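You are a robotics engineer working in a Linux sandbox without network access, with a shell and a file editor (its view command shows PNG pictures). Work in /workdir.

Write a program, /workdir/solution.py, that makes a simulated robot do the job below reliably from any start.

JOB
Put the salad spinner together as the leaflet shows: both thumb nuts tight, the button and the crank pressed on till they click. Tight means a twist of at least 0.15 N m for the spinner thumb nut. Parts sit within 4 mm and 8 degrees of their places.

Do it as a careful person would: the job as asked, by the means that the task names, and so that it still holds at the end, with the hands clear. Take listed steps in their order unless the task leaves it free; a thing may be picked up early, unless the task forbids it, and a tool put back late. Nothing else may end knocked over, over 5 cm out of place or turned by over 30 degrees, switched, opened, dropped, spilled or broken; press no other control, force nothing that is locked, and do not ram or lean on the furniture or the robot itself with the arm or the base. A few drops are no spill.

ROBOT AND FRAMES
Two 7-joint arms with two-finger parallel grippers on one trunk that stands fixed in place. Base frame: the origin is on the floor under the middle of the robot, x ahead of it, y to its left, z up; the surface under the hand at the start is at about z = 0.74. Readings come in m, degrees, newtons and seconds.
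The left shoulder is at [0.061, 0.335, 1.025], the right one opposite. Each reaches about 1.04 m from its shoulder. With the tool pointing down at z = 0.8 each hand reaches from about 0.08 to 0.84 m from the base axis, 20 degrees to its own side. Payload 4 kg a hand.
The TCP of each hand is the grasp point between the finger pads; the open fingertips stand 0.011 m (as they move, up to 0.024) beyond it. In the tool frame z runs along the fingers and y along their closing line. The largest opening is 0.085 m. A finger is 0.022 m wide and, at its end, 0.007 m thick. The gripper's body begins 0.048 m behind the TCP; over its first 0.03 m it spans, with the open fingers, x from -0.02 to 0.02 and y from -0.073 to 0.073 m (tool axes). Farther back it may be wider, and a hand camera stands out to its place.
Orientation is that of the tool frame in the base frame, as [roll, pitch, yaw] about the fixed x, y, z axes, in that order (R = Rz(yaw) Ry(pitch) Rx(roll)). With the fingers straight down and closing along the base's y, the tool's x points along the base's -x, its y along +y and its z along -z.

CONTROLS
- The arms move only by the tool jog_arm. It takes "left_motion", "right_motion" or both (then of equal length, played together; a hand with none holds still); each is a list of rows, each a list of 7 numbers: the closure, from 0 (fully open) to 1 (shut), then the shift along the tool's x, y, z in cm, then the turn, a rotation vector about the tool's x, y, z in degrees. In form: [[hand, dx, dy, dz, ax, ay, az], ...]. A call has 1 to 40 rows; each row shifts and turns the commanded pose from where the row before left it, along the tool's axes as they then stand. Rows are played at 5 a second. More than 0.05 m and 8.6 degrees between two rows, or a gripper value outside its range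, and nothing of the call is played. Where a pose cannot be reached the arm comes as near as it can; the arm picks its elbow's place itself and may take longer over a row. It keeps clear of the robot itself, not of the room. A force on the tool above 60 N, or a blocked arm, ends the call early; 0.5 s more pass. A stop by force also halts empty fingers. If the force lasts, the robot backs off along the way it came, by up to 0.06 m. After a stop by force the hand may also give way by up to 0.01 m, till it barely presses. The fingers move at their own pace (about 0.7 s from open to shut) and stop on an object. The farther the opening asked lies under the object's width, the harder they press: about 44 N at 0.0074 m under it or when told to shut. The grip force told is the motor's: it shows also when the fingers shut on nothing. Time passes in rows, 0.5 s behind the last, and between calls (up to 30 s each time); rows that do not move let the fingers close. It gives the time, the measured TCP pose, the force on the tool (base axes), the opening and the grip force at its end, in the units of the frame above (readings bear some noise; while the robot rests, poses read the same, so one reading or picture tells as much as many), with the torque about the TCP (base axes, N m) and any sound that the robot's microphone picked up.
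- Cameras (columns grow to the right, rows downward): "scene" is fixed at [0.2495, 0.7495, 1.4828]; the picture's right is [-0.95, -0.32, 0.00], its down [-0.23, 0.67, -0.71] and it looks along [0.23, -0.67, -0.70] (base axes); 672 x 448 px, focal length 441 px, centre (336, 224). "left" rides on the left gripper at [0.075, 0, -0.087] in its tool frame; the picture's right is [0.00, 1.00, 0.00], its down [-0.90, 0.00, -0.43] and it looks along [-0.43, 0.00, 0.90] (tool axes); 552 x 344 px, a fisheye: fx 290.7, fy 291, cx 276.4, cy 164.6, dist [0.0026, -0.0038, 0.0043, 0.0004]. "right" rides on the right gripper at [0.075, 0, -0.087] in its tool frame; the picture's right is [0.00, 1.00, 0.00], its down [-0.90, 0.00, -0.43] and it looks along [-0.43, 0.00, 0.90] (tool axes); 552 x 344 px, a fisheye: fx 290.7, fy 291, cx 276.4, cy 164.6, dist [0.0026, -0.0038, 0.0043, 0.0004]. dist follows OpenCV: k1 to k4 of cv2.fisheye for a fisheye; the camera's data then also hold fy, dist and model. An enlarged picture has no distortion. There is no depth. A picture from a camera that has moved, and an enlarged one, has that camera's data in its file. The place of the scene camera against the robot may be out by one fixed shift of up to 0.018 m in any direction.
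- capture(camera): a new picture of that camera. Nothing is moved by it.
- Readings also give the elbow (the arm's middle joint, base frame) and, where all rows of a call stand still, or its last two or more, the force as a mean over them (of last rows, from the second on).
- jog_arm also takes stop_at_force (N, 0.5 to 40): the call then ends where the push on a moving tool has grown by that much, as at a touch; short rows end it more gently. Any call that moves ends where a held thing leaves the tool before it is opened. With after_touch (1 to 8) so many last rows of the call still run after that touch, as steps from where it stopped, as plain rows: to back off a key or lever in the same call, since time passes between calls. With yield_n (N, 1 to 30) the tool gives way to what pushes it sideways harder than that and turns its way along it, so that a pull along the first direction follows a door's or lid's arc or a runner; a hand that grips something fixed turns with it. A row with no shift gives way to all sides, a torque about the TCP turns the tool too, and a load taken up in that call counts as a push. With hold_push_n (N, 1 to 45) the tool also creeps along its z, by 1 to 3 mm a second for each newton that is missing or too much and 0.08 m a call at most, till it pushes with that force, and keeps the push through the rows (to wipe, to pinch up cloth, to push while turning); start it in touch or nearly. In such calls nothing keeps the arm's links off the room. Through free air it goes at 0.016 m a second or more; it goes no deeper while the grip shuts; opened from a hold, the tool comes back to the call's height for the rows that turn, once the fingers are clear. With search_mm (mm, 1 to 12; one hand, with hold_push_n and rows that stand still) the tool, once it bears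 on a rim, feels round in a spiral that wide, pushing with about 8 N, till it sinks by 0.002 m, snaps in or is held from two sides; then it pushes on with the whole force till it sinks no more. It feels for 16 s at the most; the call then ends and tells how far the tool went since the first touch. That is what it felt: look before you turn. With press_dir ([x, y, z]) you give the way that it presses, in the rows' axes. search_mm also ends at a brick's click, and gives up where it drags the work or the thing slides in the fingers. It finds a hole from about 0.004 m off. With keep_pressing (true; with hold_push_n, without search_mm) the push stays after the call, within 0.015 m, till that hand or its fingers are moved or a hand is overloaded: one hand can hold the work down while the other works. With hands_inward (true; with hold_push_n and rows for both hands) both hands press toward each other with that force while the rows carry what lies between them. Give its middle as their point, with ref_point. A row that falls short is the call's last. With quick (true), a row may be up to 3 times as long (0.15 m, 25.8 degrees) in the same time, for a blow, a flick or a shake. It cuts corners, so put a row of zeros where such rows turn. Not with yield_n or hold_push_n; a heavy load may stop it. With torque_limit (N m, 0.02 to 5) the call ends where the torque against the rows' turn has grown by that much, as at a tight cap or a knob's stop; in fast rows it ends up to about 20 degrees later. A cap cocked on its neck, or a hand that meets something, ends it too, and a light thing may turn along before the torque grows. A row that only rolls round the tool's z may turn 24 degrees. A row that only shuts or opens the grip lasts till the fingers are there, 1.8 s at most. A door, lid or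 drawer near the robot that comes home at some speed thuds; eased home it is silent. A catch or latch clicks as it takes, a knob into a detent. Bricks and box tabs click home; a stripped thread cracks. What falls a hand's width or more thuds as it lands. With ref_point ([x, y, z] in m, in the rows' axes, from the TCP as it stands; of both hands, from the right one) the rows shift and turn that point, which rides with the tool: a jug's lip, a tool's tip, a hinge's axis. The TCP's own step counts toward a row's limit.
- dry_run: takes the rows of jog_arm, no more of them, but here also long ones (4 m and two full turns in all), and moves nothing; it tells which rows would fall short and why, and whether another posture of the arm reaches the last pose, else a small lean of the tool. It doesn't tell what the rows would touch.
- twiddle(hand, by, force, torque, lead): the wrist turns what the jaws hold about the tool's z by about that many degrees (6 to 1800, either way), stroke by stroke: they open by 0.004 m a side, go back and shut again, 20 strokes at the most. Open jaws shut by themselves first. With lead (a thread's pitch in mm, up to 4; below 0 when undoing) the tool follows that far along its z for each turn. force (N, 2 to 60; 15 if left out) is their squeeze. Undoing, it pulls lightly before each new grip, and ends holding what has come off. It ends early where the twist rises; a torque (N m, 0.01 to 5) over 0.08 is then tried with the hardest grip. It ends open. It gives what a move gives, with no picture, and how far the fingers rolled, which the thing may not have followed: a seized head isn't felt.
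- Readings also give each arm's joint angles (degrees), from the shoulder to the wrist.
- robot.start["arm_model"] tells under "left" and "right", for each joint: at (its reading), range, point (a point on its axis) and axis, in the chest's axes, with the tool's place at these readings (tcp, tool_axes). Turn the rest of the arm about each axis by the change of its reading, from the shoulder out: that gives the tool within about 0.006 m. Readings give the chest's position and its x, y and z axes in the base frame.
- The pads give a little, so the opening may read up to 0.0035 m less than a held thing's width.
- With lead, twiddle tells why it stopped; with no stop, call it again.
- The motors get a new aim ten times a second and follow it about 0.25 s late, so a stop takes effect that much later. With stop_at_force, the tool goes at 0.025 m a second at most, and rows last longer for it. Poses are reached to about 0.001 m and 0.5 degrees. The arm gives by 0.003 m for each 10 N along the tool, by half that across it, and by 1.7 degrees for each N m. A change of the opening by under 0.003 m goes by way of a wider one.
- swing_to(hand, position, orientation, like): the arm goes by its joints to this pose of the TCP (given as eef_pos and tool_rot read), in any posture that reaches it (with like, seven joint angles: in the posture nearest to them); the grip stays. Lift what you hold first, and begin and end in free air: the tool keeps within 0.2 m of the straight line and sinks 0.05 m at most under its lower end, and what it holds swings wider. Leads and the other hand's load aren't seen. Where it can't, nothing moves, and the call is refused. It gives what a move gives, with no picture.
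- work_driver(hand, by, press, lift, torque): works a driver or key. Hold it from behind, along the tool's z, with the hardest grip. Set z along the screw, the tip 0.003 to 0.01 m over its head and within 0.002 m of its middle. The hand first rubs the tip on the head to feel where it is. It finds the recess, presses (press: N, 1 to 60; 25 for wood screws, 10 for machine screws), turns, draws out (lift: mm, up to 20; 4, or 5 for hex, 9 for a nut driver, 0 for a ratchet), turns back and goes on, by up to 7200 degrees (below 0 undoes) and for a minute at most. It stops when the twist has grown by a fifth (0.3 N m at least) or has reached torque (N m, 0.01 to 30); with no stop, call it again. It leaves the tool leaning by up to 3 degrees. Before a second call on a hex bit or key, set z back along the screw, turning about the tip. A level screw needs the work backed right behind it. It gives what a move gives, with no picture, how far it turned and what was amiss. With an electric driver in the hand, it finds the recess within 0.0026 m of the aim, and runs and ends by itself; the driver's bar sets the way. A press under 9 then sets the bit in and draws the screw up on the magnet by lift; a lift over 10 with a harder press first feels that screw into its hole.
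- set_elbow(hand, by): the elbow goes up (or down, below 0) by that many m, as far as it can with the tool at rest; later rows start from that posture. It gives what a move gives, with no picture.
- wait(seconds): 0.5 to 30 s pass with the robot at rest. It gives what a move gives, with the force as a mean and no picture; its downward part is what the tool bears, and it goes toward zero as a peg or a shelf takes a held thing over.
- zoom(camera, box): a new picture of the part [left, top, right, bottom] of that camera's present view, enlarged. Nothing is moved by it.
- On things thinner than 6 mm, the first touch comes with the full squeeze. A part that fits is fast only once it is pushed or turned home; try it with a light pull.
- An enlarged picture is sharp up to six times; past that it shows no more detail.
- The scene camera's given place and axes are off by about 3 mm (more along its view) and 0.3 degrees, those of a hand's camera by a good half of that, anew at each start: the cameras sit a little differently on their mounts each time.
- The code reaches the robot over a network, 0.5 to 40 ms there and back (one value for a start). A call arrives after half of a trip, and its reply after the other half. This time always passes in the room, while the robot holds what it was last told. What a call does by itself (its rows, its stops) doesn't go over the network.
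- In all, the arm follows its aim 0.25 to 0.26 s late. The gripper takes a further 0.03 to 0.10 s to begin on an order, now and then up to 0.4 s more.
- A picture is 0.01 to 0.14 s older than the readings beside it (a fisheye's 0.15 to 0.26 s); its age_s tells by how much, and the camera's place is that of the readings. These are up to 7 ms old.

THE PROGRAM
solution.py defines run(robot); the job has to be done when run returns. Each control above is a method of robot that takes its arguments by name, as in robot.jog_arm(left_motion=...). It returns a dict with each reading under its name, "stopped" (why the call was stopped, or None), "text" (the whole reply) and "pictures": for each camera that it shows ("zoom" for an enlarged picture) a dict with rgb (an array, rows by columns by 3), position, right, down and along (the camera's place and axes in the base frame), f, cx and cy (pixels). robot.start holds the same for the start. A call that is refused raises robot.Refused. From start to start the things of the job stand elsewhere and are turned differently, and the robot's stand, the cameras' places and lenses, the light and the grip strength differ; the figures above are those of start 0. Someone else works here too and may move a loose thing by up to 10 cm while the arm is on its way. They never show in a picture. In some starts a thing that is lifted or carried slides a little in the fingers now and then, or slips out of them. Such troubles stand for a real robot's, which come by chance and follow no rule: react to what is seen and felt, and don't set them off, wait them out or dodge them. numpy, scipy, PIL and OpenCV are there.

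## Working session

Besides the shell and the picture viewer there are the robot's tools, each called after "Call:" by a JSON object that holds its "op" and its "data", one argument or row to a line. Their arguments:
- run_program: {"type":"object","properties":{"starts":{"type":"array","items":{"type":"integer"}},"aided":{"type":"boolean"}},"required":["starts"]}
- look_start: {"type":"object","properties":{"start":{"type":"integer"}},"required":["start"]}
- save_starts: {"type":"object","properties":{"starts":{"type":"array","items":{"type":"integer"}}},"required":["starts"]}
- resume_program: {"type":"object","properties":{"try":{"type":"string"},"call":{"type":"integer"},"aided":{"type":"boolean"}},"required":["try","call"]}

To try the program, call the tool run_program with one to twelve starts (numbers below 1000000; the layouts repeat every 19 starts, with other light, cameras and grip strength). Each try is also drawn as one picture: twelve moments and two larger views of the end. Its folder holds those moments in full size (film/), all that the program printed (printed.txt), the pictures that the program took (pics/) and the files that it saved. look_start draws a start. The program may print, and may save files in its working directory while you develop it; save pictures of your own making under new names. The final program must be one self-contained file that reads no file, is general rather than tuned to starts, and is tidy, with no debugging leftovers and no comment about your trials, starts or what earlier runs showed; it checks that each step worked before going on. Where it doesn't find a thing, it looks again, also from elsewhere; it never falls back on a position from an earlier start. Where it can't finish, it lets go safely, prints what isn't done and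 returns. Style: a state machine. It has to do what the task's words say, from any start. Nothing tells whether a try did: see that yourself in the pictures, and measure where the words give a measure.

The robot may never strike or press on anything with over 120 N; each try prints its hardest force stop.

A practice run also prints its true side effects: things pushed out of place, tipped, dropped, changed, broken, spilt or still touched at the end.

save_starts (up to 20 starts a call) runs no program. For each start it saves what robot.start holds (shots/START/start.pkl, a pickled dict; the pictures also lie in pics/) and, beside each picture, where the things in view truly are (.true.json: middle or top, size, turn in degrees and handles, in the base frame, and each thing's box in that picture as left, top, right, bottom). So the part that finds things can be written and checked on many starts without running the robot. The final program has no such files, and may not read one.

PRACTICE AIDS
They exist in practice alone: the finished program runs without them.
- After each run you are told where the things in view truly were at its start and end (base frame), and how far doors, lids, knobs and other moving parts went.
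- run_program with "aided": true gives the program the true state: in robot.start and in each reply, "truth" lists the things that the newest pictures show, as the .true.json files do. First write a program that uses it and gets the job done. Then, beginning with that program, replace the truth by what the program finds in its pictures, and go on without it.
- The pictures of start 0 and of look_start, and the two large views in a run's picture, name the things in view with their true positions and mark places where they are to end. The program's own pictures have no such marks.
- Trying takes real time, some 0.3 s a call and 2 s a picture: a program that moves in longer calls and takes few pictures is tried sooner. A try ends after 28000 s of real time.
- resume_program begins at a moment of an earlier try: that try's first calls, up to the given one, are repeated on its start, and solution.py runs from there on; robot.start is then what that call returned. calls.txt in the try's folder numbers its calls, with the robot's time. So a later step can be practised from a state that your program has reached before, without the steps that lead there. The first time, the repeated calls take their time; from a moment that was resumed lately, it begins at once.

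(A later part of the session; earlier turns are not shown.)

```bash
cd /workdir/dev; cat p4_arm.py p5_plan.py
```

```text
# ---------------------------------------------------------------- the arms

class Trouble(Exception):
    """A step did not work out; the text says how."""


def lean_and_yaw(R):
    lean = rotvec(swing(-UP, R[:, 2]))
    return lean, heading(-(rot(-lean) @ R)[:, 0])


def backed(T, by):
    """A pose of the hand drawn back along its fingers."""
    return shifted(T, -by * T[:3, 2])


def between(A, B, share):
    turn = rotvec(A[:3, :3].T @ B[:3, :3])
    return frame(A[:3, :3] @ rot(turn * share), A[:3, 3] + (B[:3, 3] - A[:3, 3]) * share)


def straight(A, B, step):
    """Poses from A to B, close enough to be the rows of a move."""
    turn = np.degrees(np.linalg.norm(rotvec(A[:3, :3].T @ B[:3, :3])))
    count = int(np.ceil(max(np.linalg.norm(B[:3, 3] - A[:3, 3]) / step, turn / 8.2, 1e-6)))
    return [between(A, B, k / count) for k in range(1, count + 1)]


class Posture(NamedTuple):
    """How an arm holds its tool somewhere, with the elbow at its highest.

    wrist, elbow: their places from the shoulder. The rest are the joints' angles from the shoulder out, save
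    that the third is 0, and that the last one is given as a winding from 0 to 360.
    """
    wrist: np.ndarray
    elbow: np.ndarray
    bearing: float
    pitch: float
    fold: float
    roll: float
    bend: float
    winding: float


class Arm:
    """An arm with its hand and camera. T is the tool's pose as read, aim the pose that it is told to keep."""
    OPEN = 0.085

    def __init__(self, robot, side):
        self.robot, self.side = robot, side
        model = robot.start['arm_model'][side]
        points, axes = np.array(model['point']), np.array(model['axis'])
        self.shoulder = points[1] @ np.array(robot.start['chest axes']) + robot.start['chest position']
        self.outward = np.sign(self.shoulder[1])
        self.upper, self.fore = np.linalg.norm(points[3] - points[1]), np.linalg.norm(points[5] - points[3])
        self.wrist = np.linalg.norm(model['tcp'] - points[5])
        self.senses = np.sign([axes[0, 2], 1, 1, 1, axes[4] @ (points[5] - points[3]), 1, axes[6] @ model['tool_axes'][2]])
        self.snaps = 0
        self.read(robot.start)
        self.aim, self.closure, self.at_rest = self.T, 0.0, True
        self.lens = robot.start['pictures'][side]
        self.mount, self.correction = inv(self.T) @ told_place(self.lens), np.eye(4)

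    def read(self, reply):
        key = self.side + '_'
        R = Rotation.from_euler('xyz', reply[key + 'tool_rot'], degrees=True).as_matrix()
        self.T, self.gap = frame(R, reply[key + 'eef_pos']), reply[key + 'finger_gap']
        self.joints, self.elbow = self.senses * reply[key + 'joint angles'], reply[key + 'elbow'] - self.shoulder
        self.torque = reply[key + 'moment'][2]
        self.snaps += 'snap' in reply['text']
        return reply

    @property
    def pads(self):
        """The point between the pads, a little behind the fingertips."""
        return backed(self.T, 0.006 - reach_of_tips(self.gap))[:3, 3]

    def posture(self, T):
        z = T[:3, 2]
        wrist = T[:3, 3] - self.wrist * z - self.shoulder
        d, hinge = np.linalg.norm(wrist), unit(np.cross(UP, wrist))
        along = (self.upper ** 2 - self.fore ** 2 + d * d) / (2 * d)
        elbow = (along * wrist + np.sqrt(max(self.upper ** 2 - along ** 2, 0)) * np.cross(wrist, hinge)) / d
        fore = unit(wrist - elbow)
        knuckle = unit(np.cross(fore, z))
        return Posture(wrist, elbow, heading(wrist), turn_between(UP, elbow, hinge), angle(elbow, fore),
                       turn_between(hinge, knuckle, fore), angle(fore, z), turn_between(T[:3, 1], knuckle, z) % 360)

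    def elbow_room(self, posture):
        """How far the elbow may stand out to the side of the shoulder, where a wall may be."""
        return max(0.09, posture.wrist[1] * self.outward)

    def effort(self, T):
        """The cost of a pose: next to nothing for an easy one, about 15 at the limit of a joint."""
        p = self.posture(T)
        d, unwound = np.linalg.norm(p.wrist), (180 - p.winding) * self.outward
        strain = max(0, (0.31 - d) / 0.052, (d - self.upper - self.fore + 0.09) / 0.075, (p.bend - 90) / 22,
                     (35 - p.bend) / 22, (unwound - 80) / 55, (-unwound - 95) / 60, (abs(p.roll) - 80) / 40,
                     (p.elbow[1] * self.outward - self.elbow_room(p) + 0.03) / 0.04)
        return 5 * strain ** 2 + 10 * strain ** 6 + 0.003 * abs(p.winding - 180)

    def way_to(self, B):
        """A straight way to a pose that turns the hand the way round that its last joint allows."""
        A = self.aim
        (lean_a, yaw_a), (lean_b, yaw_b) = lean_and_yaw(A[:3, :3]), lean_and_yaw(B[:3, :3])
        start, end = self.posture(A), self.posture(B)
        likely = end.winding - (180 - self.joints[6]) + wrap(end.bearing - start.bearing)
        turn = likely + wrap(yaw_b - yaw_a - likely)
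        d = B[:3, 3] - A[:3, 3]
        sweep = np.hypot(turn, np.degrees(np.linalg.norm(lean_b - lean_a)))
        count = int(np.ceil(max(np.linalg.norm(d) / 0.038, sweep / 7.5, 1e-6)))
        return [frame(rot(lean_a + (lean_b - lean_a) * s) @ tool_down(yaw_a + turn * s), A[:3, 3] + d * s)
                for s in np.arange(count + 1) / count]

    def play(self, poses, **options):
        """Moves through the poses. Tells whether the move was stopped on the way."""
        for first in range(0, len(poses), 40):
            rows, last = [], self.aim
            for T in poses[first:first + 40]:
                step = inv(last) @ T
                rows.append([self.closure, *map(float, np.r_[step[:3, 3] * 100, np.degrees(rotvec(step[:3, :3]))])])
                last = T
            reply = self.read(self.robot.jog_arm(**{self.side + '_motion': rows}, **options))
            self.at_rest = False
            if reply['stopped'] or 'out of reach' in reply['text'] or np.abs(self.T - last)[:3, 3].max() > 0.01:
                self.aim = self.T
                return True
            self.aim = last
        return False

    def follow(self, poses, **options):
        """Moves through free air, and takes up half of what the arm is off at the end."""
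        if self.play(poses, **options):
            raise Trouble(f'the {self.side} arm was stopped on its way')
        self.aim = between(self.aim, self.T, 0.5)

    def cross(self, poses):
        """Makes a long move through free air, in stretches, since the elbow tends to wander on it."""
        for stretch in np.array_split(poses, len(poses) // 7 + 1) if poses else []:
            self.follow(stretch)
            self.mend_posture()

    def mend_posture(self):
        """Brings the elbow back up where it has strayed; high above the table, unwinds the shoulder as well."""
        p = self.posture(self.aim)
        easy = np.array([p.bearing, p.pitch, 0, p.fold, p.roll, p.bend, 180 - p.winding])
        stray = self.elbow - p.elbow
        wide = self.elbow[1] * self.outward > self.elbow_room(p) - 0.02 and stray[1] * self.outward > 0.03
        if self.aim[2, 3] > 1.0 and np.abs(self.joints - easy)[:3].max() > 40 and abs(easy[6]) < 165:
            orientation = Rotation.from_matrix(self.aim[:3, :3]).as_euler('xyz', degrees=True)
            self.rearrange(self.robot.swing_to, position=self.aim[:3, 3].tolist(), orientation=orientation.tolist(),
                           like=(self.senses * easy).tolist())
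        elif wide or np.linalg.norm(stray) > 0.11:
            # Raised all the way, an elbow that belongs right above the shoulder would wind the first joint up.
            self.rearrange(self.robot.set_elbow, by=0.3 if p.pitch > 10 else float(max(-0.7 * stray[2], 0.002)))

    def rearrange(self, control, **arguments):
        """Changes the posture by a control that leaves the tool in its place; where that is refused, it stays."""
        with contextlib.suppress(self.robot.Refused):
            self.read(control(hand=self.side, **arguments))
            self.at_rest = False
        if np.abs(self.T - self.aim)[:3, 3].max() > 0.01:
            self.aim = self.T
            raise Trouble(f'the {self.side} arm was stopped as it changed its posture')

    def move(self, T, step=0.03, **options):
        self.follow(straight(self.aim, T, step), **options)

    def feel(self, T, force=5.0, step=MM):
        """Moves slowly toward a pose. Tells whether it met something."""
        met = self.play(straight(self.aim, T, step), stop_at_force=force)
        self.aim = between(self.aim, self.T, 0.5)
        return met

    def rolls(self, degrees, per_row, lead=0.0):
        """Poses that roll the hand about its fingers, going `lead` ahead for each turn."""
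        count = int(np.ceil(abs(degrees) / per_row))
        return [self.aim @ frame(about(UP, a), UP * lead * a / 360) for a in np.linspace(0, degrees, count + 1)[1:]]

    def open_with_next_move(self, gap):
        self.closure = float(np.clip(1 - gap / self.OPEN, 0, 1))

    def set_gap(self, gap):
        self.open_with_next_move(gap)
        self.play([self.aim])

    def rest(self):
        if not self.at_rest:
            self.read(self.robot.wait(seconds=0.5))
            self.at_rest = True

    def camera(self, T):
        return Camera(self.lens, T @ self.mount @ self.correction)

    def look(self, P=None, size=0.0):
        """A view of the hand's camera: the whole of it, or enlarged to show `size` around the point P."""
        self.rest()
        if P is None:
            picture = self.robot.capture(camera=self.side)['pictures'][self.side]
        else:
            camera = self.camera(self.T)
            extent = np.array([camera.width, camera.height])
            half = int(np.clip(size / 2 * camera.scale(P), 46, camera.height // 2 - 1))
            u, v = (int(x) for x in np.clip(camera.project(P), half, extent - half))
            picture = self.robot.zoom(camera=self.side, box=[u - half, v - half, u + half, v + half])['pictures']['zoom']
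        view = View(picture, self.correction)
        view.cover(finger_blocks(self.gap), self.T)
        return view


# ---------------------------------------------------------------- the things on the table

class Thing:
    """Something on the table: its shape, its pose (None till it is found) and the attitudes of failed grasps."""

    def __init__(self, shape, T=None):
        self.shape, self.T = shape, T
        self.measured, self.failed = False, []

    @property
    def centre(self):
        return self.shape.centre(self.T)


def penalty(distance, margin):
    """The cost of coming near something: 0 outside the margin, 18 at a touch."""
    closeness = max(1 - np.min(distance / margin, initial=1.0), 0)
    return 3 * closeness ** 2 + 60 * max(closeness - 0.75, 0)


class Obstacles:
    """What the hand has to keep clear of: some things, a wall that may stand at y = right, and the leaflet, which
    may rise from x = far and leans back."""
    LEAFLET_SLOPE, LEAFLET_HEIGHT = 0.55, 0.265

    def __init__(self, things, right=-9.0, far=9.0):
        self.things, self.right, self.far = [thing for thing in things if thing.T is not None], right, far
        corners = [apply(thing.T, thing.shape.corners) for thing in self.things]
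        self.boxes = [(P.min(0) - 0.025, P.max(0) + 0.025) for P in corners]
        self.columns = [(thing.centre[:2], np.hypot(*(P - thing.centre).T[:2]).max(), P[:, 2].max())
                        for thing, P in zip(self.things, corners)]

    def ground(self, P):
        """The height of the table, or of the leaflet, under some points."""
        return TABLE + np.clip((P[:, 0] - self.far) / self.LEAFLET_SLOPE, 0, self.LEAFLET_HEIGHT)

    def crowding(self, P, margin):
        """The cost for some points of the hand to be where they are."""
        cost = penalty(P[:, 2] - self.ground(P), margin) + 300 * max(self.right - P[:, 1].min(), 0)
        low, high = P.min(0), P.max(0)
        for thing, (a, b) in zip(self.things, self.boxes):
            if (low < b).all() and (a < high).all():
                near = ((a < P) & (P < b)).all(1)
                Q = apply(inv(thing.T), P[near])
                cost += sum(penalty(solid.distance(Q), margin[near]) for solid in thing.shape.solids if len(Q))
        return cost

    def cost(self, hand, width, gap, budget):
        """The cost for the hand to be somewhere and to work its fingers between two openings.

        A cost over the budget is worked out only roughly, from a few points of the hand.
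        """
        skin, margin = hand_skin(width, gap)
        rough = self.crowding(apply(hand, skin[::11]), margin[::11])
        return rough if rough >= budget else self.crowding(apply(hand, skin), margin)

    def lift(self, P):
        """How far some points have to be raised to pass over everything."""
        needed = (np.maximum(self.ground(P), TABLE + 0.026) - P[:, 2]).max()
        for middle, radius, top in self.columns:
            over = np.linalg.norm(P[:, :2] - middle, axis=1) < radius + 0.025
            needed = max(needed, top - P[over, 2].min(initial=9.0))
        return needed + 0.016

    def hidden(self, P, eyes, radius):
        """For each eye, how much the things block its sight of a ball (0: not at all)."""
        lines = P + unit(eyes - P)[:, None] * np.arange(radius + 0.004, 0.16, 0.003)[:, None]
        blocked = np.zeros(len(eyes))
        for thing in self.things:
            if 0.03 < thing.shape.size < 0.3 and span(thing.centre, P) < 0.2:
                Q = apply(inv(thing.T), lines.reshape(-1, 3))
                nearest = np.min([solid.distance(Q).reshape(len(eyes), -1).min(1) for solid in thing.shape.solids], 0)
                blocked += np.clip(1 - nearest / radius, 0, 1)
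        return blocked


# ---------------------------------------------------------------- planning

HOPELESS = 22.0


def looking_pose(x, y, z, lean=0, yaw=180):
    """The hand pointing down and, by `lean`, toward its camera's side."""
    return frame(about(UP, yaw) @ about([0, 1, 0], lean) @ DOWN, [x, y, z])


def aimed(arm, T, P, pixel):
    """T shifted sideways so that the point P shows at a pixel of the hand's camera."""
    return shifted(T, P - arm.camera(T).on_level(pixel, P[2]))


def vantage_pair(arm, P, size, obstacles, z):
    """Two easy poses at the height z from which the hand's camera sees a thing from different sides."""
    poses = []
    for lean in (0, 18):
        T = looking_pose(0, 0, z, lean)
        camera = arm.camera(T)
        half = min(max(size / 2 * camera.f[0] / (camera.eye[2] - P[2]), 46), 120)
        poses += [aimed(arm, T, P, (camera.c[0] + u, v)) for u in (-150, -75, 0, 75, 150) for v in (60, 120, 175)
                  if half <= v <= max(250 - half, 120)]
    eyes = np.array([arm.camera(T).eye for T in poses])
    costs = 12 * obstacles.hidden(P, eyes, min(size / 2, 0.02))
    for k, T in enumerate(poses):
        costs[k] += (4 * arm.effort(T) + 0.3 * abs(angle(eyes[k] - P, UP) - 20) + 0.1 * angle(T[:3, 2], -UP)
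                     + 900 * max(0, obstacles.right + 0.105 - T[1, 3]) + 60 * max(0, arm.outward * (P[1] - T[1, 3]) - 0.1))
    pairs = itertools.permutations(range(len(poses)), 2)
    a, b = min(pairs, key=lambda pair: costs[pair[0]] + costs[pair[1]] + 15 * span(poses[pair[0]][:, 3], arm.T[:, 3])
               + abs(angle(eyes[pair[0]] - P, eyes[pair[1]] - P) - 33))
    return poses[a], poses[b]


class Grasp(NamedTuple):
    """How a part is held: the tool's pose in the part's frame, and the openings (m) to hold it and to reach for it."""
    hand: np.ndarray
    handle: Handle
    width: float
    gap: float

    @property
    def release(self):
        return self.width + 0.008

    def centred(self, held):
        """The part's pose in the tool's frame, as the closing fingers leave it."""
        pivot = apply(held, np.r_[self.handle.at, (self.handle.low + self.handle.high) / 2] * MM)
        if self.handle.flat:
            turn = swing(held[:3, 1], [0, np.sign(held[1, 1]), 0])
        else:
            turn = swing(held[:3, 2], unit(held[:3, 2] * [1, 0, 1]))
        return moved(held, pivot, np.r_[0, -pivot[1], 0, rotvec(turn)])


def around(handle, turn):
    """A frame on a handle's axis, turned about it."""
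    return frame(about(UP, turn), np.r_[handle.at, 0] * MM)


@functools.lru_cache(None)
def holds(handle, lean):
    """Ways to lay the pads on a handle, closing along its y, with the fingers leaning against it: (cost, tool pose)."""
    middle, reach = (handle.low + handle.high) / 2, reach_of_tips(handle.width * MM)
    axis = np.outer(np.arange(handle.low + 0.25, handle.high, 0.5), UP) * MM
    R, found = about([0, 1, 0], lean) @ DOWN, []
    for aside, deeper in itertools.product((0, -4, 4, -7, 7), (0, -2, 2, -4, 4, 6)):
        hand = frame(R, UP * middle * MM + R @ [aside * MM, 0, (middle - handle.tips + deeper) * MM - reach])
        x, _, z = apply(inv(hand), axis).T
        length = 0.5 * np.sum((np.abs(x) < 0.0105) & (z < reach))
        share = length / (handle.high - handle.tips)
        if length > 4.5 and share > 0.4:
            found.append((0.12 * abs(aside) + 0.2 * abs(deeper) + 3 * max(0, 1 - share), hand))
    return found


def ways_to_hold(arm, thing, obstacles, leans, steepest):
    """The ways for an arm to reach for a thing: (cost, handle, lean, turn about the handle)."""
    for rank, handle in enumerate(thing.shape.handles):
        for turn, lean in itertools.product(range(0, 360, 180 if handle.flat else 10), leans):
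            if holds(handle, lean):
                hand = thing.T @ around(handle, turn) @ holds(handle, lean)[0][1]
                slant = angle(hand[:3, 2], -UP)
                if slant <= steepest and obstacles.crowding(apply(hand, WRIST_SKIN), WRIST_MARGIN) < 60:
                    tried = sum(np.linalg.norm(rotvec(hand[:3, :3].T @ R)) < 0.5 for R in thing.failed)
                    yield rank + 0.012 * slant + 3 * tried + arm.effort(hand), handle, lean, turn


@functools.lru_cache(None)
def own_crowding(shape, handle, lean, k, turn, gap):
    """The cost of the rest of a part being near the fingers as they close on its handle by the hold number k."""
    hand, width = around(handle, turn) @ holds(handle, lean)[k][1], handle.width * MM
    inside = np.array([np.r_[handle.at, (handle.low + handle.high) / 2] * MM])
    shut, opened = (apply(hand, hand_skin(opening, opening)[0]) for opening in (width, gap))
    return sum(penalty(solid.distance(opened if solid.distance(inside)[0] < 0 else np.vstack([shut, opened])), 2 * MM)
               for solid in shape.solids)


def cost_of_taking(thing, handle, lean, k, turn, obstacles, budget):
    """The cost of closing the fingers on a thing by some hold, and the grasp with the best opening for it."""
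    hand, width, found = around(handle, turn) @ holds(handle, lean)[k][1], handle.width * MM, []
    for gap, cost in ((width + 0.014, 0.0), (width + 0.008, 0.8)):
        cost += own_crowding(thing.shape, handle, lean, k, 0 if thing.shape.round else turn, gap)
        if cost < budget:
            cost += obstacles.cost(thing.T @ hand, width, gap, budget - cost)
        found.append((cost, Grasp(hand, handle, width, gap)))
        budget = min(budget, cost)
    return min(found, key=lambda pair: pair[0])


def cheapest(options, further_cost):
    """Of (cost, option) pairs, the one with the least total; further_cost(option, budget) gives (cost, result)."""
    least, best = HOPELESS, None
    for cost, option in sorted(options, key=lambda pair: pair[0]):
        if cost >= least:
            break
        more, result = further_cost(option, least - cost)
        if cost + more < least:
            least, best = cost + more, result
    return least, best


def plan_seating(arm, shape, hand, width, seat, obstacles):
    """The cost of setting a held part into its seat, and its pose there: a round part may have any turn."""
    poses = [seat @ frame(about(UP, turn)) for turn in (range(0, 360, 10) if shape.round else [0])]
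    return cheapest([(arm.effort(T @ hand), T) for T in poses],
                    lambda T, budget: (obstacles.cost(T @ hand, width, width + 0.008, budget), T))


def plan_fitting(arm, thing, seat, obstacles):
    """A grasp with which a thing can be taken from where it is and set into its seat; None where there is none."""
    options, seatings = [], {}
    for cost, handle, lean, turn in ways_to_hold(arm, thing, obstacles, range(-30, 31, 10), 50):
        if handle is thing.shape.handles[0]:
            options += [(cost + 0.05 * abs(lean) + more, (handle, lean, k, turn))
                        for k, (more, _) in enumerate(holds(handle, lean))]

    def further_cost(option, budget):
        key = option[:3] if thing.shape.round else option
        cost, grasp = cost_of_taking(thing, *option, obstacles, budget - seatings.get(key, 0))
        if cost < budget and key not in seatings:
            seatings[key] = plan_seating(arm, thing.shape, grasp.hand, grasp.width, seat, obstacles)[0]
        return cost + seatings.get(key, 0), grasp

    return cheapest(options, further_cost)[1]


def resting_attitudes(thing, closing):
    """How a thing may be put down so that it is easier to take next time: (cost, rotation) pairs.

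    The last of them leaves it as it lies, and only brings it to a better spot.
    """
    if thing.shape is CRANK:
        better, halfway = [(0, CRANK_AT_REST)], [about([1, 0, 0], a) for a in (-90, 90)]
    elif thing.shape.size > 0.1:
        better, halfway = [(0, np.eye(3))], []
    else:
        better = [(cost, about(closing, a * s)) for cost, a in ((0, 0), (2.5, 12), (7, 24)) for s in (-1, 1)]
        halfway = [about(closing, a) for a in (-95, 95)]
    return better + [(8, R) for R in halfway if tilt(thing.T) > 108] + [(10, thing.T[:3, :3])]


def plan_turning(arm, thing, obstacles):
    """A grasp with which a thing can be put down in a better attitude, and that attitude; None where there is none."""
    options = []
    for cost, handle, lean, turn in ways_to_hold(arm, thing, obstacles, range(-180, 180, 8), 68):
        A = around(handle, turn)
        if abs((thing.T @ A)[2, 1]) < 0.3:
            for extra, R in resting_attitudes(thing, A[:3, 1]):
                slant = angle(R @ A[:3, :3] @ holds(handle, lean)[0][1][:3, 2], -UP)
                options += [(cost + extra + more + 0.012 * slant, (handle, lean, k, turn, R))
                            for k, (more, _) in enumerate(holds(handle, lean)) if slant <= 68]

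    def further_cost(option, budget):
        *hold, R = option
        cost, grasp = cost_of_taking(thing, *hold, obstacles, budget)
        if cost < budget:
            down = frame(R, [0.4, 0, TABLE - thing.shape.lowest(frame(R))])
            cost += Obstacles([]).cost(down @ grasp.hand, grasp.width, grasp.release, budget - cost)
        return cost, (grasp, R)

    return cheapest(options, further_cost)[1]


def cost_of_righting(arm, shape, T, obstacles):
    """How hard it will be to reach for a lying part from its head's side; 0 for one that stands."""
    if tilt(T) < 40:
        return 0.0
    z = -unit(unit(T[:3, 2] * [1, 1, 0]) + 0.8 * UP)
    y = unit(np.cross(UP, z))
    hands = [backed(frame(np.c_[np.cross(s * y, z), s * y, z], shape.centre(T)), 0.04) for s in (-1, 1)]
    return min(12, *(arm.effort(hand) + obstacles.cost(hand, 0.02, 0.02, 0) for hand in hands))


def plan_putting_down(arm, shape, hand, width, R, spots, obstacles, natural_yaw):
    """A pose for a held part with the attitude R (and any yaw) at one of some (cost, point) spots."""
    margin = np.full(len(shape.corners), 0.02)
    standing = Obstacles([thing for thing in obstacles.things if thing.shape is not BOARD])
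    options = []
    for yaw in range(0, 360, 20):
        turned = about(UP, yaw) @ R
        offset = np.r_[(turned @ shape.middle)[:2], shape.lowest(frame(turned))]
        awkward = 0 if shape.round else 0.03 * max(0, abs(wrap(yaw - natural_yaw)) - 30)
        for cost, P in spots:
            T = frame(turned, P - offset)
            options.append((cost + awkward + 0.004 * abs(wrap(heading((T @ hand)[:, 0]) - heading(arm.T[:, 0]))), T))

    def further_cost(T, budget):
        cost = arm.effort(T @ hand)
        if cost < budget:
            cost += standing.crowding(np.maximum(apply(T, shape.corners), [-9, -9, TABLE + 0.021]), margin)
        if cost < budget:
            cost += cost_of_righting(arm, shape, T, obstacles)
        if cost < budget:
            cost += obstacles.cost(T @ hand, width, width + 0.008, budget - cost)
        return cost, T

    return cheapest(options, further_cost)[1]
```

```bash
cd /workdir/dev; head -330 p6_job.py
```

```text
# ---------------------------------------------------------------- the job

LID_YAW = -90
LOOKING_HEIGHT = 1.04
SWEEP = {'left': (0.38, 0.13), 'right': (-0.34, -0.1)}
PECKS = np.vstack([np.zeros((2, 3)), circle(1.3 * MM, 0, count=6), circle(2.6 * MM, 0, count=10)])
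PITCH = 1 * MM
STROKE = 168
TIGHT = 0.24
TROUBLES_PER_STEP = 8
STATES_PER_STEP = 90


class Cell:
    """The two arms and what is known of the table, with the moves and looks that the job is made of.

    held is the pose of the part in the working hand's frame (None with empty fingers), gripped that pose as the
    fingers closed, and clearness how well the camera made the part out then.
    """

    def __init__(self, robot):
        self.left, self.right = self.arms = Arm(robot, 'left'), Arm(robot, 'right')
        self.arm = self.left
        self.bowl, self.parts, self.boards = Thing(BOWL), [Thing(step.shape) for step in STEPS], []
        self.done = 0
        self.spinner = self.seat = None
        self.grasp = self.held = self.gripped = self.clearness = None

    @property
    def step(self):
        return STEPS[self.done]

    @property
    def part(self):
        return self.parts[self.done]

    @property
    def room(self):
        """How far to the right, and how far ahead, the hand may go: a little beyond what it is working with."""
        near = [thing for thing in [self.bowl] + self.parts[self.done:self.done + 1] if thing.T is not None]
        P = np.vstack([[0.5, -0.35, TABLE]] + [apply(thing.T, thing.shape.corners) for thing in near + self.boards])
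        right = P[:, 1].min() - 0.08
        if len(self.boards) > 2:
            right = max(right, min(apply(board.T, BOARD.corners)[:, 1].min() for board in self.boards) - 0.2)
        return right, P[:, 0].max() + 0.02

    def obstacles(self, without=None):
        return Obstacles([thing for thing in [self.bowl] + self.parts + self.boards if thing is not without], *self.room)

    def place_spinner(self, T):
        self.spinner = self.bowl.T = T
        for step, part in zip(STEPS[:self.done], self.parts):
            part.T = step.pose(T)

    # moving about

    def travel(self, arm, T):
        """Takes a hand to a pose, over whatever stands in the way; the last bit down is felt for."""
        loaded = arm is self.arm and self.held is not None
        obstacles = self.obstacles(self.part if loaded else None)
        gap = round(arm.gap, 2)
        points = hand_skin(gap, gap)[0][::3]
        if loaded:
            points = np.vstack([points, apply(self.held, self.part.shape.corners)])
        way = arm.way_to(T)
        lowest = [P[2, 3] + obstacles.lift(apply(P, points)) for P in way]
        way = [shifted(P, UP * max(0, max(lowest[max(k - 1, 0):k + 2]) - P[2, 3])) for k, P in enumerate(way)]
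        if way[0][2, 3] > arm.aim[2, 3] + MM:
            arm.move(way[0])
        arm.cross([P for A, B in zip([arm.aim] + way[1:], way[1:]) for P in straight(A, B, 0.046)])
        if way[-1][2, 3] > T[2, 3] + MM:
            arm.move(T, 0.005, stop_at_force=7)

    def park(self, arm):
        y = SWEEP[arm.side][0] if self.spinner is None else self.spinner[1, 3] + 0.36 * arm.outward
        T = looking_pose(0.44, y, 1.06)
        if np.abs(arm.T - T).max() > 0.03:
            self.travel(arm, T)

    def employ(self, arm):
        """Lets an arm take over. Each has its own small errors, so it has to look at the spinner for itself."""
        self.park(self.right if arm is self.left else self.left)
        if arm is not self.arm:
            self.arm, self.seat = arm, None

    def arm_for(self, P):
        offside = P[1] - self.spinner[1, 3]
        return self.arm if abs(offside) < 0.03 else self.left if offside > 0 else self.right

    def let_go(self, arm, gap):
        """Opens the fingers a little and draws them out."""
        arm.set_gap(gap)
        arm.move(backed(arm.aim, 0.035), 0.012)

    # looking

    def look_from(self, T, targets=((None, 0),)):
        """Views of (point, size) targets from a pose; by default one whole view."""
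        self.travel(self.arm, T)
        if self.arm.closure:
            self.arm.set_gap(Arm.OPEN)
        return [self.arm.look(P, size) for P, size in targets]

    def look_from_two_sides(self, P, size, targets, in_the_way):
        """For each target, a pair of views."""
        pair = vantage_pair(self.arm, P, size, Obstacles(in_the_way, *self.room), LOOKING_HEIGHT)
        return [list(views) for views in zip(*(self.look_from(T, targets) for T in pair))]

    def sweep(self, arm, ahead=0.0):
        """Whole views of one arm's half of the table."""
        self.employ(arm)
        outer, inner = SWEEP[arm.side]
        rows = [(0.36, 0), (0.48, 3), (0.61, 15)]
        stations = [(x, outer, lean) for x, lean in rows] + [(x, inner, lean) for x, lean in rows[::-1]]
        return [self.look_from(looking_pose(x + ahead, y, 1.06, lean))[0] for x, y, lean in stations]

    def calibrate(self, views):
        """Calibrates the working arm's camera on the disc or the lid, and corrects some earlier views of it."""
        arm = self.arm
        found = [Thing(shape, T) for shape in (DISC, LID) for _, T in sightings(shape, views, lambda P: False)[:1]]
        found = [thing for thing in found if span(thing.centre, arm.shoulder) < 0.68]
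        for thing in sorted(found, key=lambda thing: span(thing.centre, arm.shoulder))[:1]:
            P, close = thing.centre, []
            for winding, leans in ((115, (20, 8, 0)), (180, (-8,)), (245, (20, 8, 0))):
                yaw = heading(P - arm.shoulder) + winding
                poses = [aimed(arm, looking_pose(0, 0, 1.03, lean, yaw), P, (arm.lens['cx'], 115)) for lean in leans]
                close += self.look_from(min(poses, key=lambda T: max(arm.effort(T), 1.5)), [(P, 0.22)])
            correction = calibration(thing.shape, thing.T, close)
            if correction is not None:
                arm.correction = correction
        for view in views:
            view.T = view.told @ arm.correction

    def map_boards(self, views):
        """The two boards under the parts, and the pegs that stand on one of them."""
        poses = [refine(BOARD, T, views, (6, 4, 3, 2), slack((5, 5, 1), (0.01, 0.01, 2)))
                 for score, T in spots_by_edges(BOARD, views, TABLE, 2) if score > 0.25]
        self.boards = [Thing(BOARD, T) for T in poses]
        turned = [T @ frame(about(UP, yaw)) for T in poses for yaw in (0, 180)]
        if turned:
            self.boards.append(Thing(PEGS, max(turned, key=lambda T: agreement(PEGS, T, views, 1.0)[0])))

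    def leads(self, shape, views, known, top=TABLE + 0.06):
        """Likely poses of a shape in some whole views, away from the things that are known."""
        def taken(P):
            aloft = P[2] > TABLE + 0.06 and shape.small and span(P, self.spinner[:, 3]) > 0.09
            return aloft or any(span(P, thing.centre) < (0.013 if shape.small else 0.05) for thing in known
                                if (thing.shape.colour, thing.shape.small) == (shape.colour, shape.small))

        def worth(pair):
            """The pictures on the leaflet look like parts; they lie beyond the boards."""
            return pair[0] - 3 * max(0.0, shape.centre(pair[1])[0] - far)

        far = max([apply(board.T, BOARD.corners)[:, 0].max() for board in self.boards[:2]], default=0.7) + 0.04
        found = [pair for pair in sightings(shape, views, taken, top) if not taken(shape.centre(pair[1]))]
        return [T for _, T in sorted(found, key=worth, reverse=True)]

    def examine(self, thing):
        """Measures a loose thing, and any small ones close by it. Tells whether it is where it was thought to be."""
        things = [thing] + [other for other in self.parts[self.done + 1:] if other.T is not None and not other.measured
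                            and other.shape.small and span(other.centre, thing.centre) < 0.07]
        targets = [(each.centre, each.shape.size * (1.15 if each.shape.size > 0.1 else 1.6)) for each in things]
        for each, views in zip(things, self.look_from_two_sides(*targets[0], targets, self.obstacles(thing).things)):
            quality, T = measure(each.shape, each.T, views)
            rival = measure(LOOKALIKES[each.shape], each.T, views)[0] if each.shape in LOOKALIKES else 0
            each.measured = quality > max(rival, 0.54 if each.shape.small else 0.42)
            if each.measured:
                each.T = T
        return thing.measured

    def view_spinner(self):
        P = self.spinner[:3, 3] + UP * (0.11 if self.done > 2 else 0.065)
        return self.look_from_two_sides(P, 0.22, [(P, 0.22)], [])[0]

    def spinner_model(self, views, count):
        """The shape that the spinner is measured by after so many steps, and its height; tells the views what hides it."""
        screens = [Thing(step.shape, step.pose(self.spinner)) for step in STEPS[:count]]
        shapes = [thing.shape for thing in screens]
        if self.held is not None:
            screens.append(Thing(self.part.shape, self.arm.T @ self.held))
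        for view in views:
            view.screens = screens
        shape = COVERED_LID if COVER in shapes else BARE_LID if LID in shapes else BOWL
        return shape, UP * (0 if shape is BOWL else LID_HEIGHT * MM)

    def gauge_spinner(self, views, count):
        """Measures where the spinner stands, taking it to have so many parts. Tells whether the views bear that out."""
        shape, rise = self.spinner_model(views, count)
        prior, reaches = slack((5, 5, 1), (0.01, 0.01, 5)), (2.5, 2, 1.3, 0.8, 0.5)
        spread = np.vstack([np.zeros(3), circle(4 * MM, 0, count=6), circle(8 * MM, 0, count=10)])
        quality, T = best_fit(shape, [shifted(self.spinner, rise + by) for by in spread], views, prior, reaches)
        if not shape.round:
            turned = sorted((T @ frame(about(UP, a)) for a in range(-60, 61, 2)),
                            key=lambda S: -agreement(shape, S, views, 0.8)[0])
            quality, T = best_fit(shape, [T] + turned[:3], views, prior, reaches)
        if quality > 0.45:
            self.place_spinner(shifted(T, -rise))
            self.spinner_model(views, count)
        return quality > 0.45

    def relocate_spinner(self):
        """Looks for the spinner around its last place; gives close views of it, or none."""
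        before, lidded = self.spinner, any(step.shape is LID for step in STEPS[:self.done])
        P = before[:3, 3] + UP * 0.1
        views = self.look_from_two_sides(P, 0.25, [(None, 0)], [])[0]
        for _, T in sightings(LID if lidded else BOWL, views, lambda Q: span(P, Q) > 0.15, TABLE + 0.125)[:2]:
            self.place_spinner(frame(before[:3, :3], np.r_[T[:2, 3], before[2, 3]]))
            views = self.view_spinner()
            if self.gauge_spinner(views, self.done):
                return views
        self.place_spinner(before)
        return []

    def gauge_seat(self, views):
        """Works out where the next part goes, allowing for the play of what it goes on."""
        self.seat = self.step.pose(self.spinner)
        if self.step.onto and views:
            shape, place = self.step.onto
            T, top = self.spinner @ frame(p=np.array(place) * MM), UP * shape.height
            quality, S = best_fit(shape, [T], views, slack((1, 1, 0.4), (0.8, 0.8, 0.01)), (1.5, 1, 0.7, 0.5))
            if quality > 0.4:
                self.seat = shifted(self.seat, (apply(S, top) - apply(T, top)) * [1, 1, 0])

    def fit_held(self):
        """A view of the held part, and the quality and pose of a fit that takes it to sit as it was gripped."""
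        arm, shape = self.arm, self.part.shape
        arm.rest()
        T = arm.T @ self.gripped
        views = [arm.look(shape.centre(T) if shape.small else arm.pads, shape.size * 1.5)]
        prior = slack((1, 0.3, 0.6), (0.5, 1.5, 1.5), arm.T[:3, :3])
        return views, *best_fit(shape, [T], views, prior, (1.5, 1, 0.7, 0.5))

    def gauge_held(self):
        """Measures how the part sits in the fingers. Tells whether it has slid."""
        arm = self.arm
        views, quality, T = self.fit_held()
        self.held = inv(arm.T) @ T
        if quality > self.clearness - 0.12:
            return False
        axes = arm.T[:3, :3]
        slides = [moved(T, arm.pads, np.r_[-UP * drop * MM, axes[:, 1] * np.radians(pitch)])
                  for drop in (-2.5, 0, 2.5, 5, 7.5, 10) for pitch in (0, -5, 5, -12, 12)]
        slid, T = best_fit(self.part.shape, slides, views, slack((2, 0.3, 2), (0.5, 6, 3), axes))
        if slid > quality + 0.08:
            self.held = self.gripped = inv(arm.T) @ T
            self.clearness = slid
        return slid > quality + 0.08

    def keep_hold(self):
        """Raises Trouble where the part has left the fingers."""
        if abs(self.arm.gap - self.grasp.width) > 0.004:
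            self.part.T, self.part.measured, self.held = self.arm.T @ self.held, False, None
            raise Trouble(f'the {self.part.shape.name} slipped out of the fingers')


class Job(Cell):
    """The state machine. Each state is a method that returns the next one, or None at the end."""

    def __init__(self, robot):
        super().__init__(robot)
        self.refusal, self.attitude = robot.Refused, None
        self.begin_step()

    def begin_step(self):
        self.troubles, self.states = [], 0
        self.searches, self.untried, self.rejected = 0, [], []
        self.fast, self.snaps = False, self.left.snaps + self.right.snaps

    def run(self):
        state = self.survey
        while state:
            self.states += 1
            if len(self.troubles) > TROUBLES_PER_STEP or self.states > STATES_PER_STEP:
                state = self.give_up
            try:
                state = state()
            except (Trouble, self.refusal) as trouble:
                self.troubles.append(str(trouble))
                state = self.recover

    def survey(self):
        """Looks over the table, calibrates the cameras and notes where everything is."""
        views = []
        for arm in (self.right, self.left):
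            arm.mend_posture()
        for arm in (self.right, self.left):
            own = self.sweep(arm, -0.03 * (len(self.troubles) % 3))
            self.calibrate(own)
            views += own
        self.map_boards(views)
        bowls = sightings(BOWL, views, lambda P: False)
        if not bowls:
            raise Trouble('the bowl was not found')
        self.place_spinner(frame(about(UP, LID_YAW), bowls[0][1][:3, 3]))
        known = [self.bowl]
        for part in sorted(self.parts, key=lambda part: -part.shape.size):
            for T in self.leads(part.shape, views, known)[:1]:
                part.T = T
                known.append(part)
        return self.prepare

    def prepare(self):
        """Picks the arm for the next part, and lets it measure the part's seat."""
        if self.part.T is None:
            return self.search
        self.employ(self.arm_for(self.part.centre))
        if self.seat is None:
            views = self.view_spinner()
            if not self.gauge_spinner(views, self.done):
                views = self.relocate_spinner()
            self.gauge_seat(views)
        return self.find

    def find(self):
        """Measures the part where it was last seen, and decides how to take it."""
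        if not self.examine(self.part):
            self.rejected.append(Thing(self.part.shape, self.part.T))
            return self.search
        self.searches, self.untried, self.rejected = 0, [], []
        obstacles = self.obstacles(self.part)
        self.grasp, self.attitude = plan_fitting(self.arm, self.part, self.seat, obstacles), None
        if self.grasp is None:
            plan = plan_turning(self.arm, self.part, obstacles)
            if plan is None:
                raise Trouble(f'the {self.part.shape.name} cannot be reached where it is')
            self.grasp, self.attitude = plan
        return self.take
```

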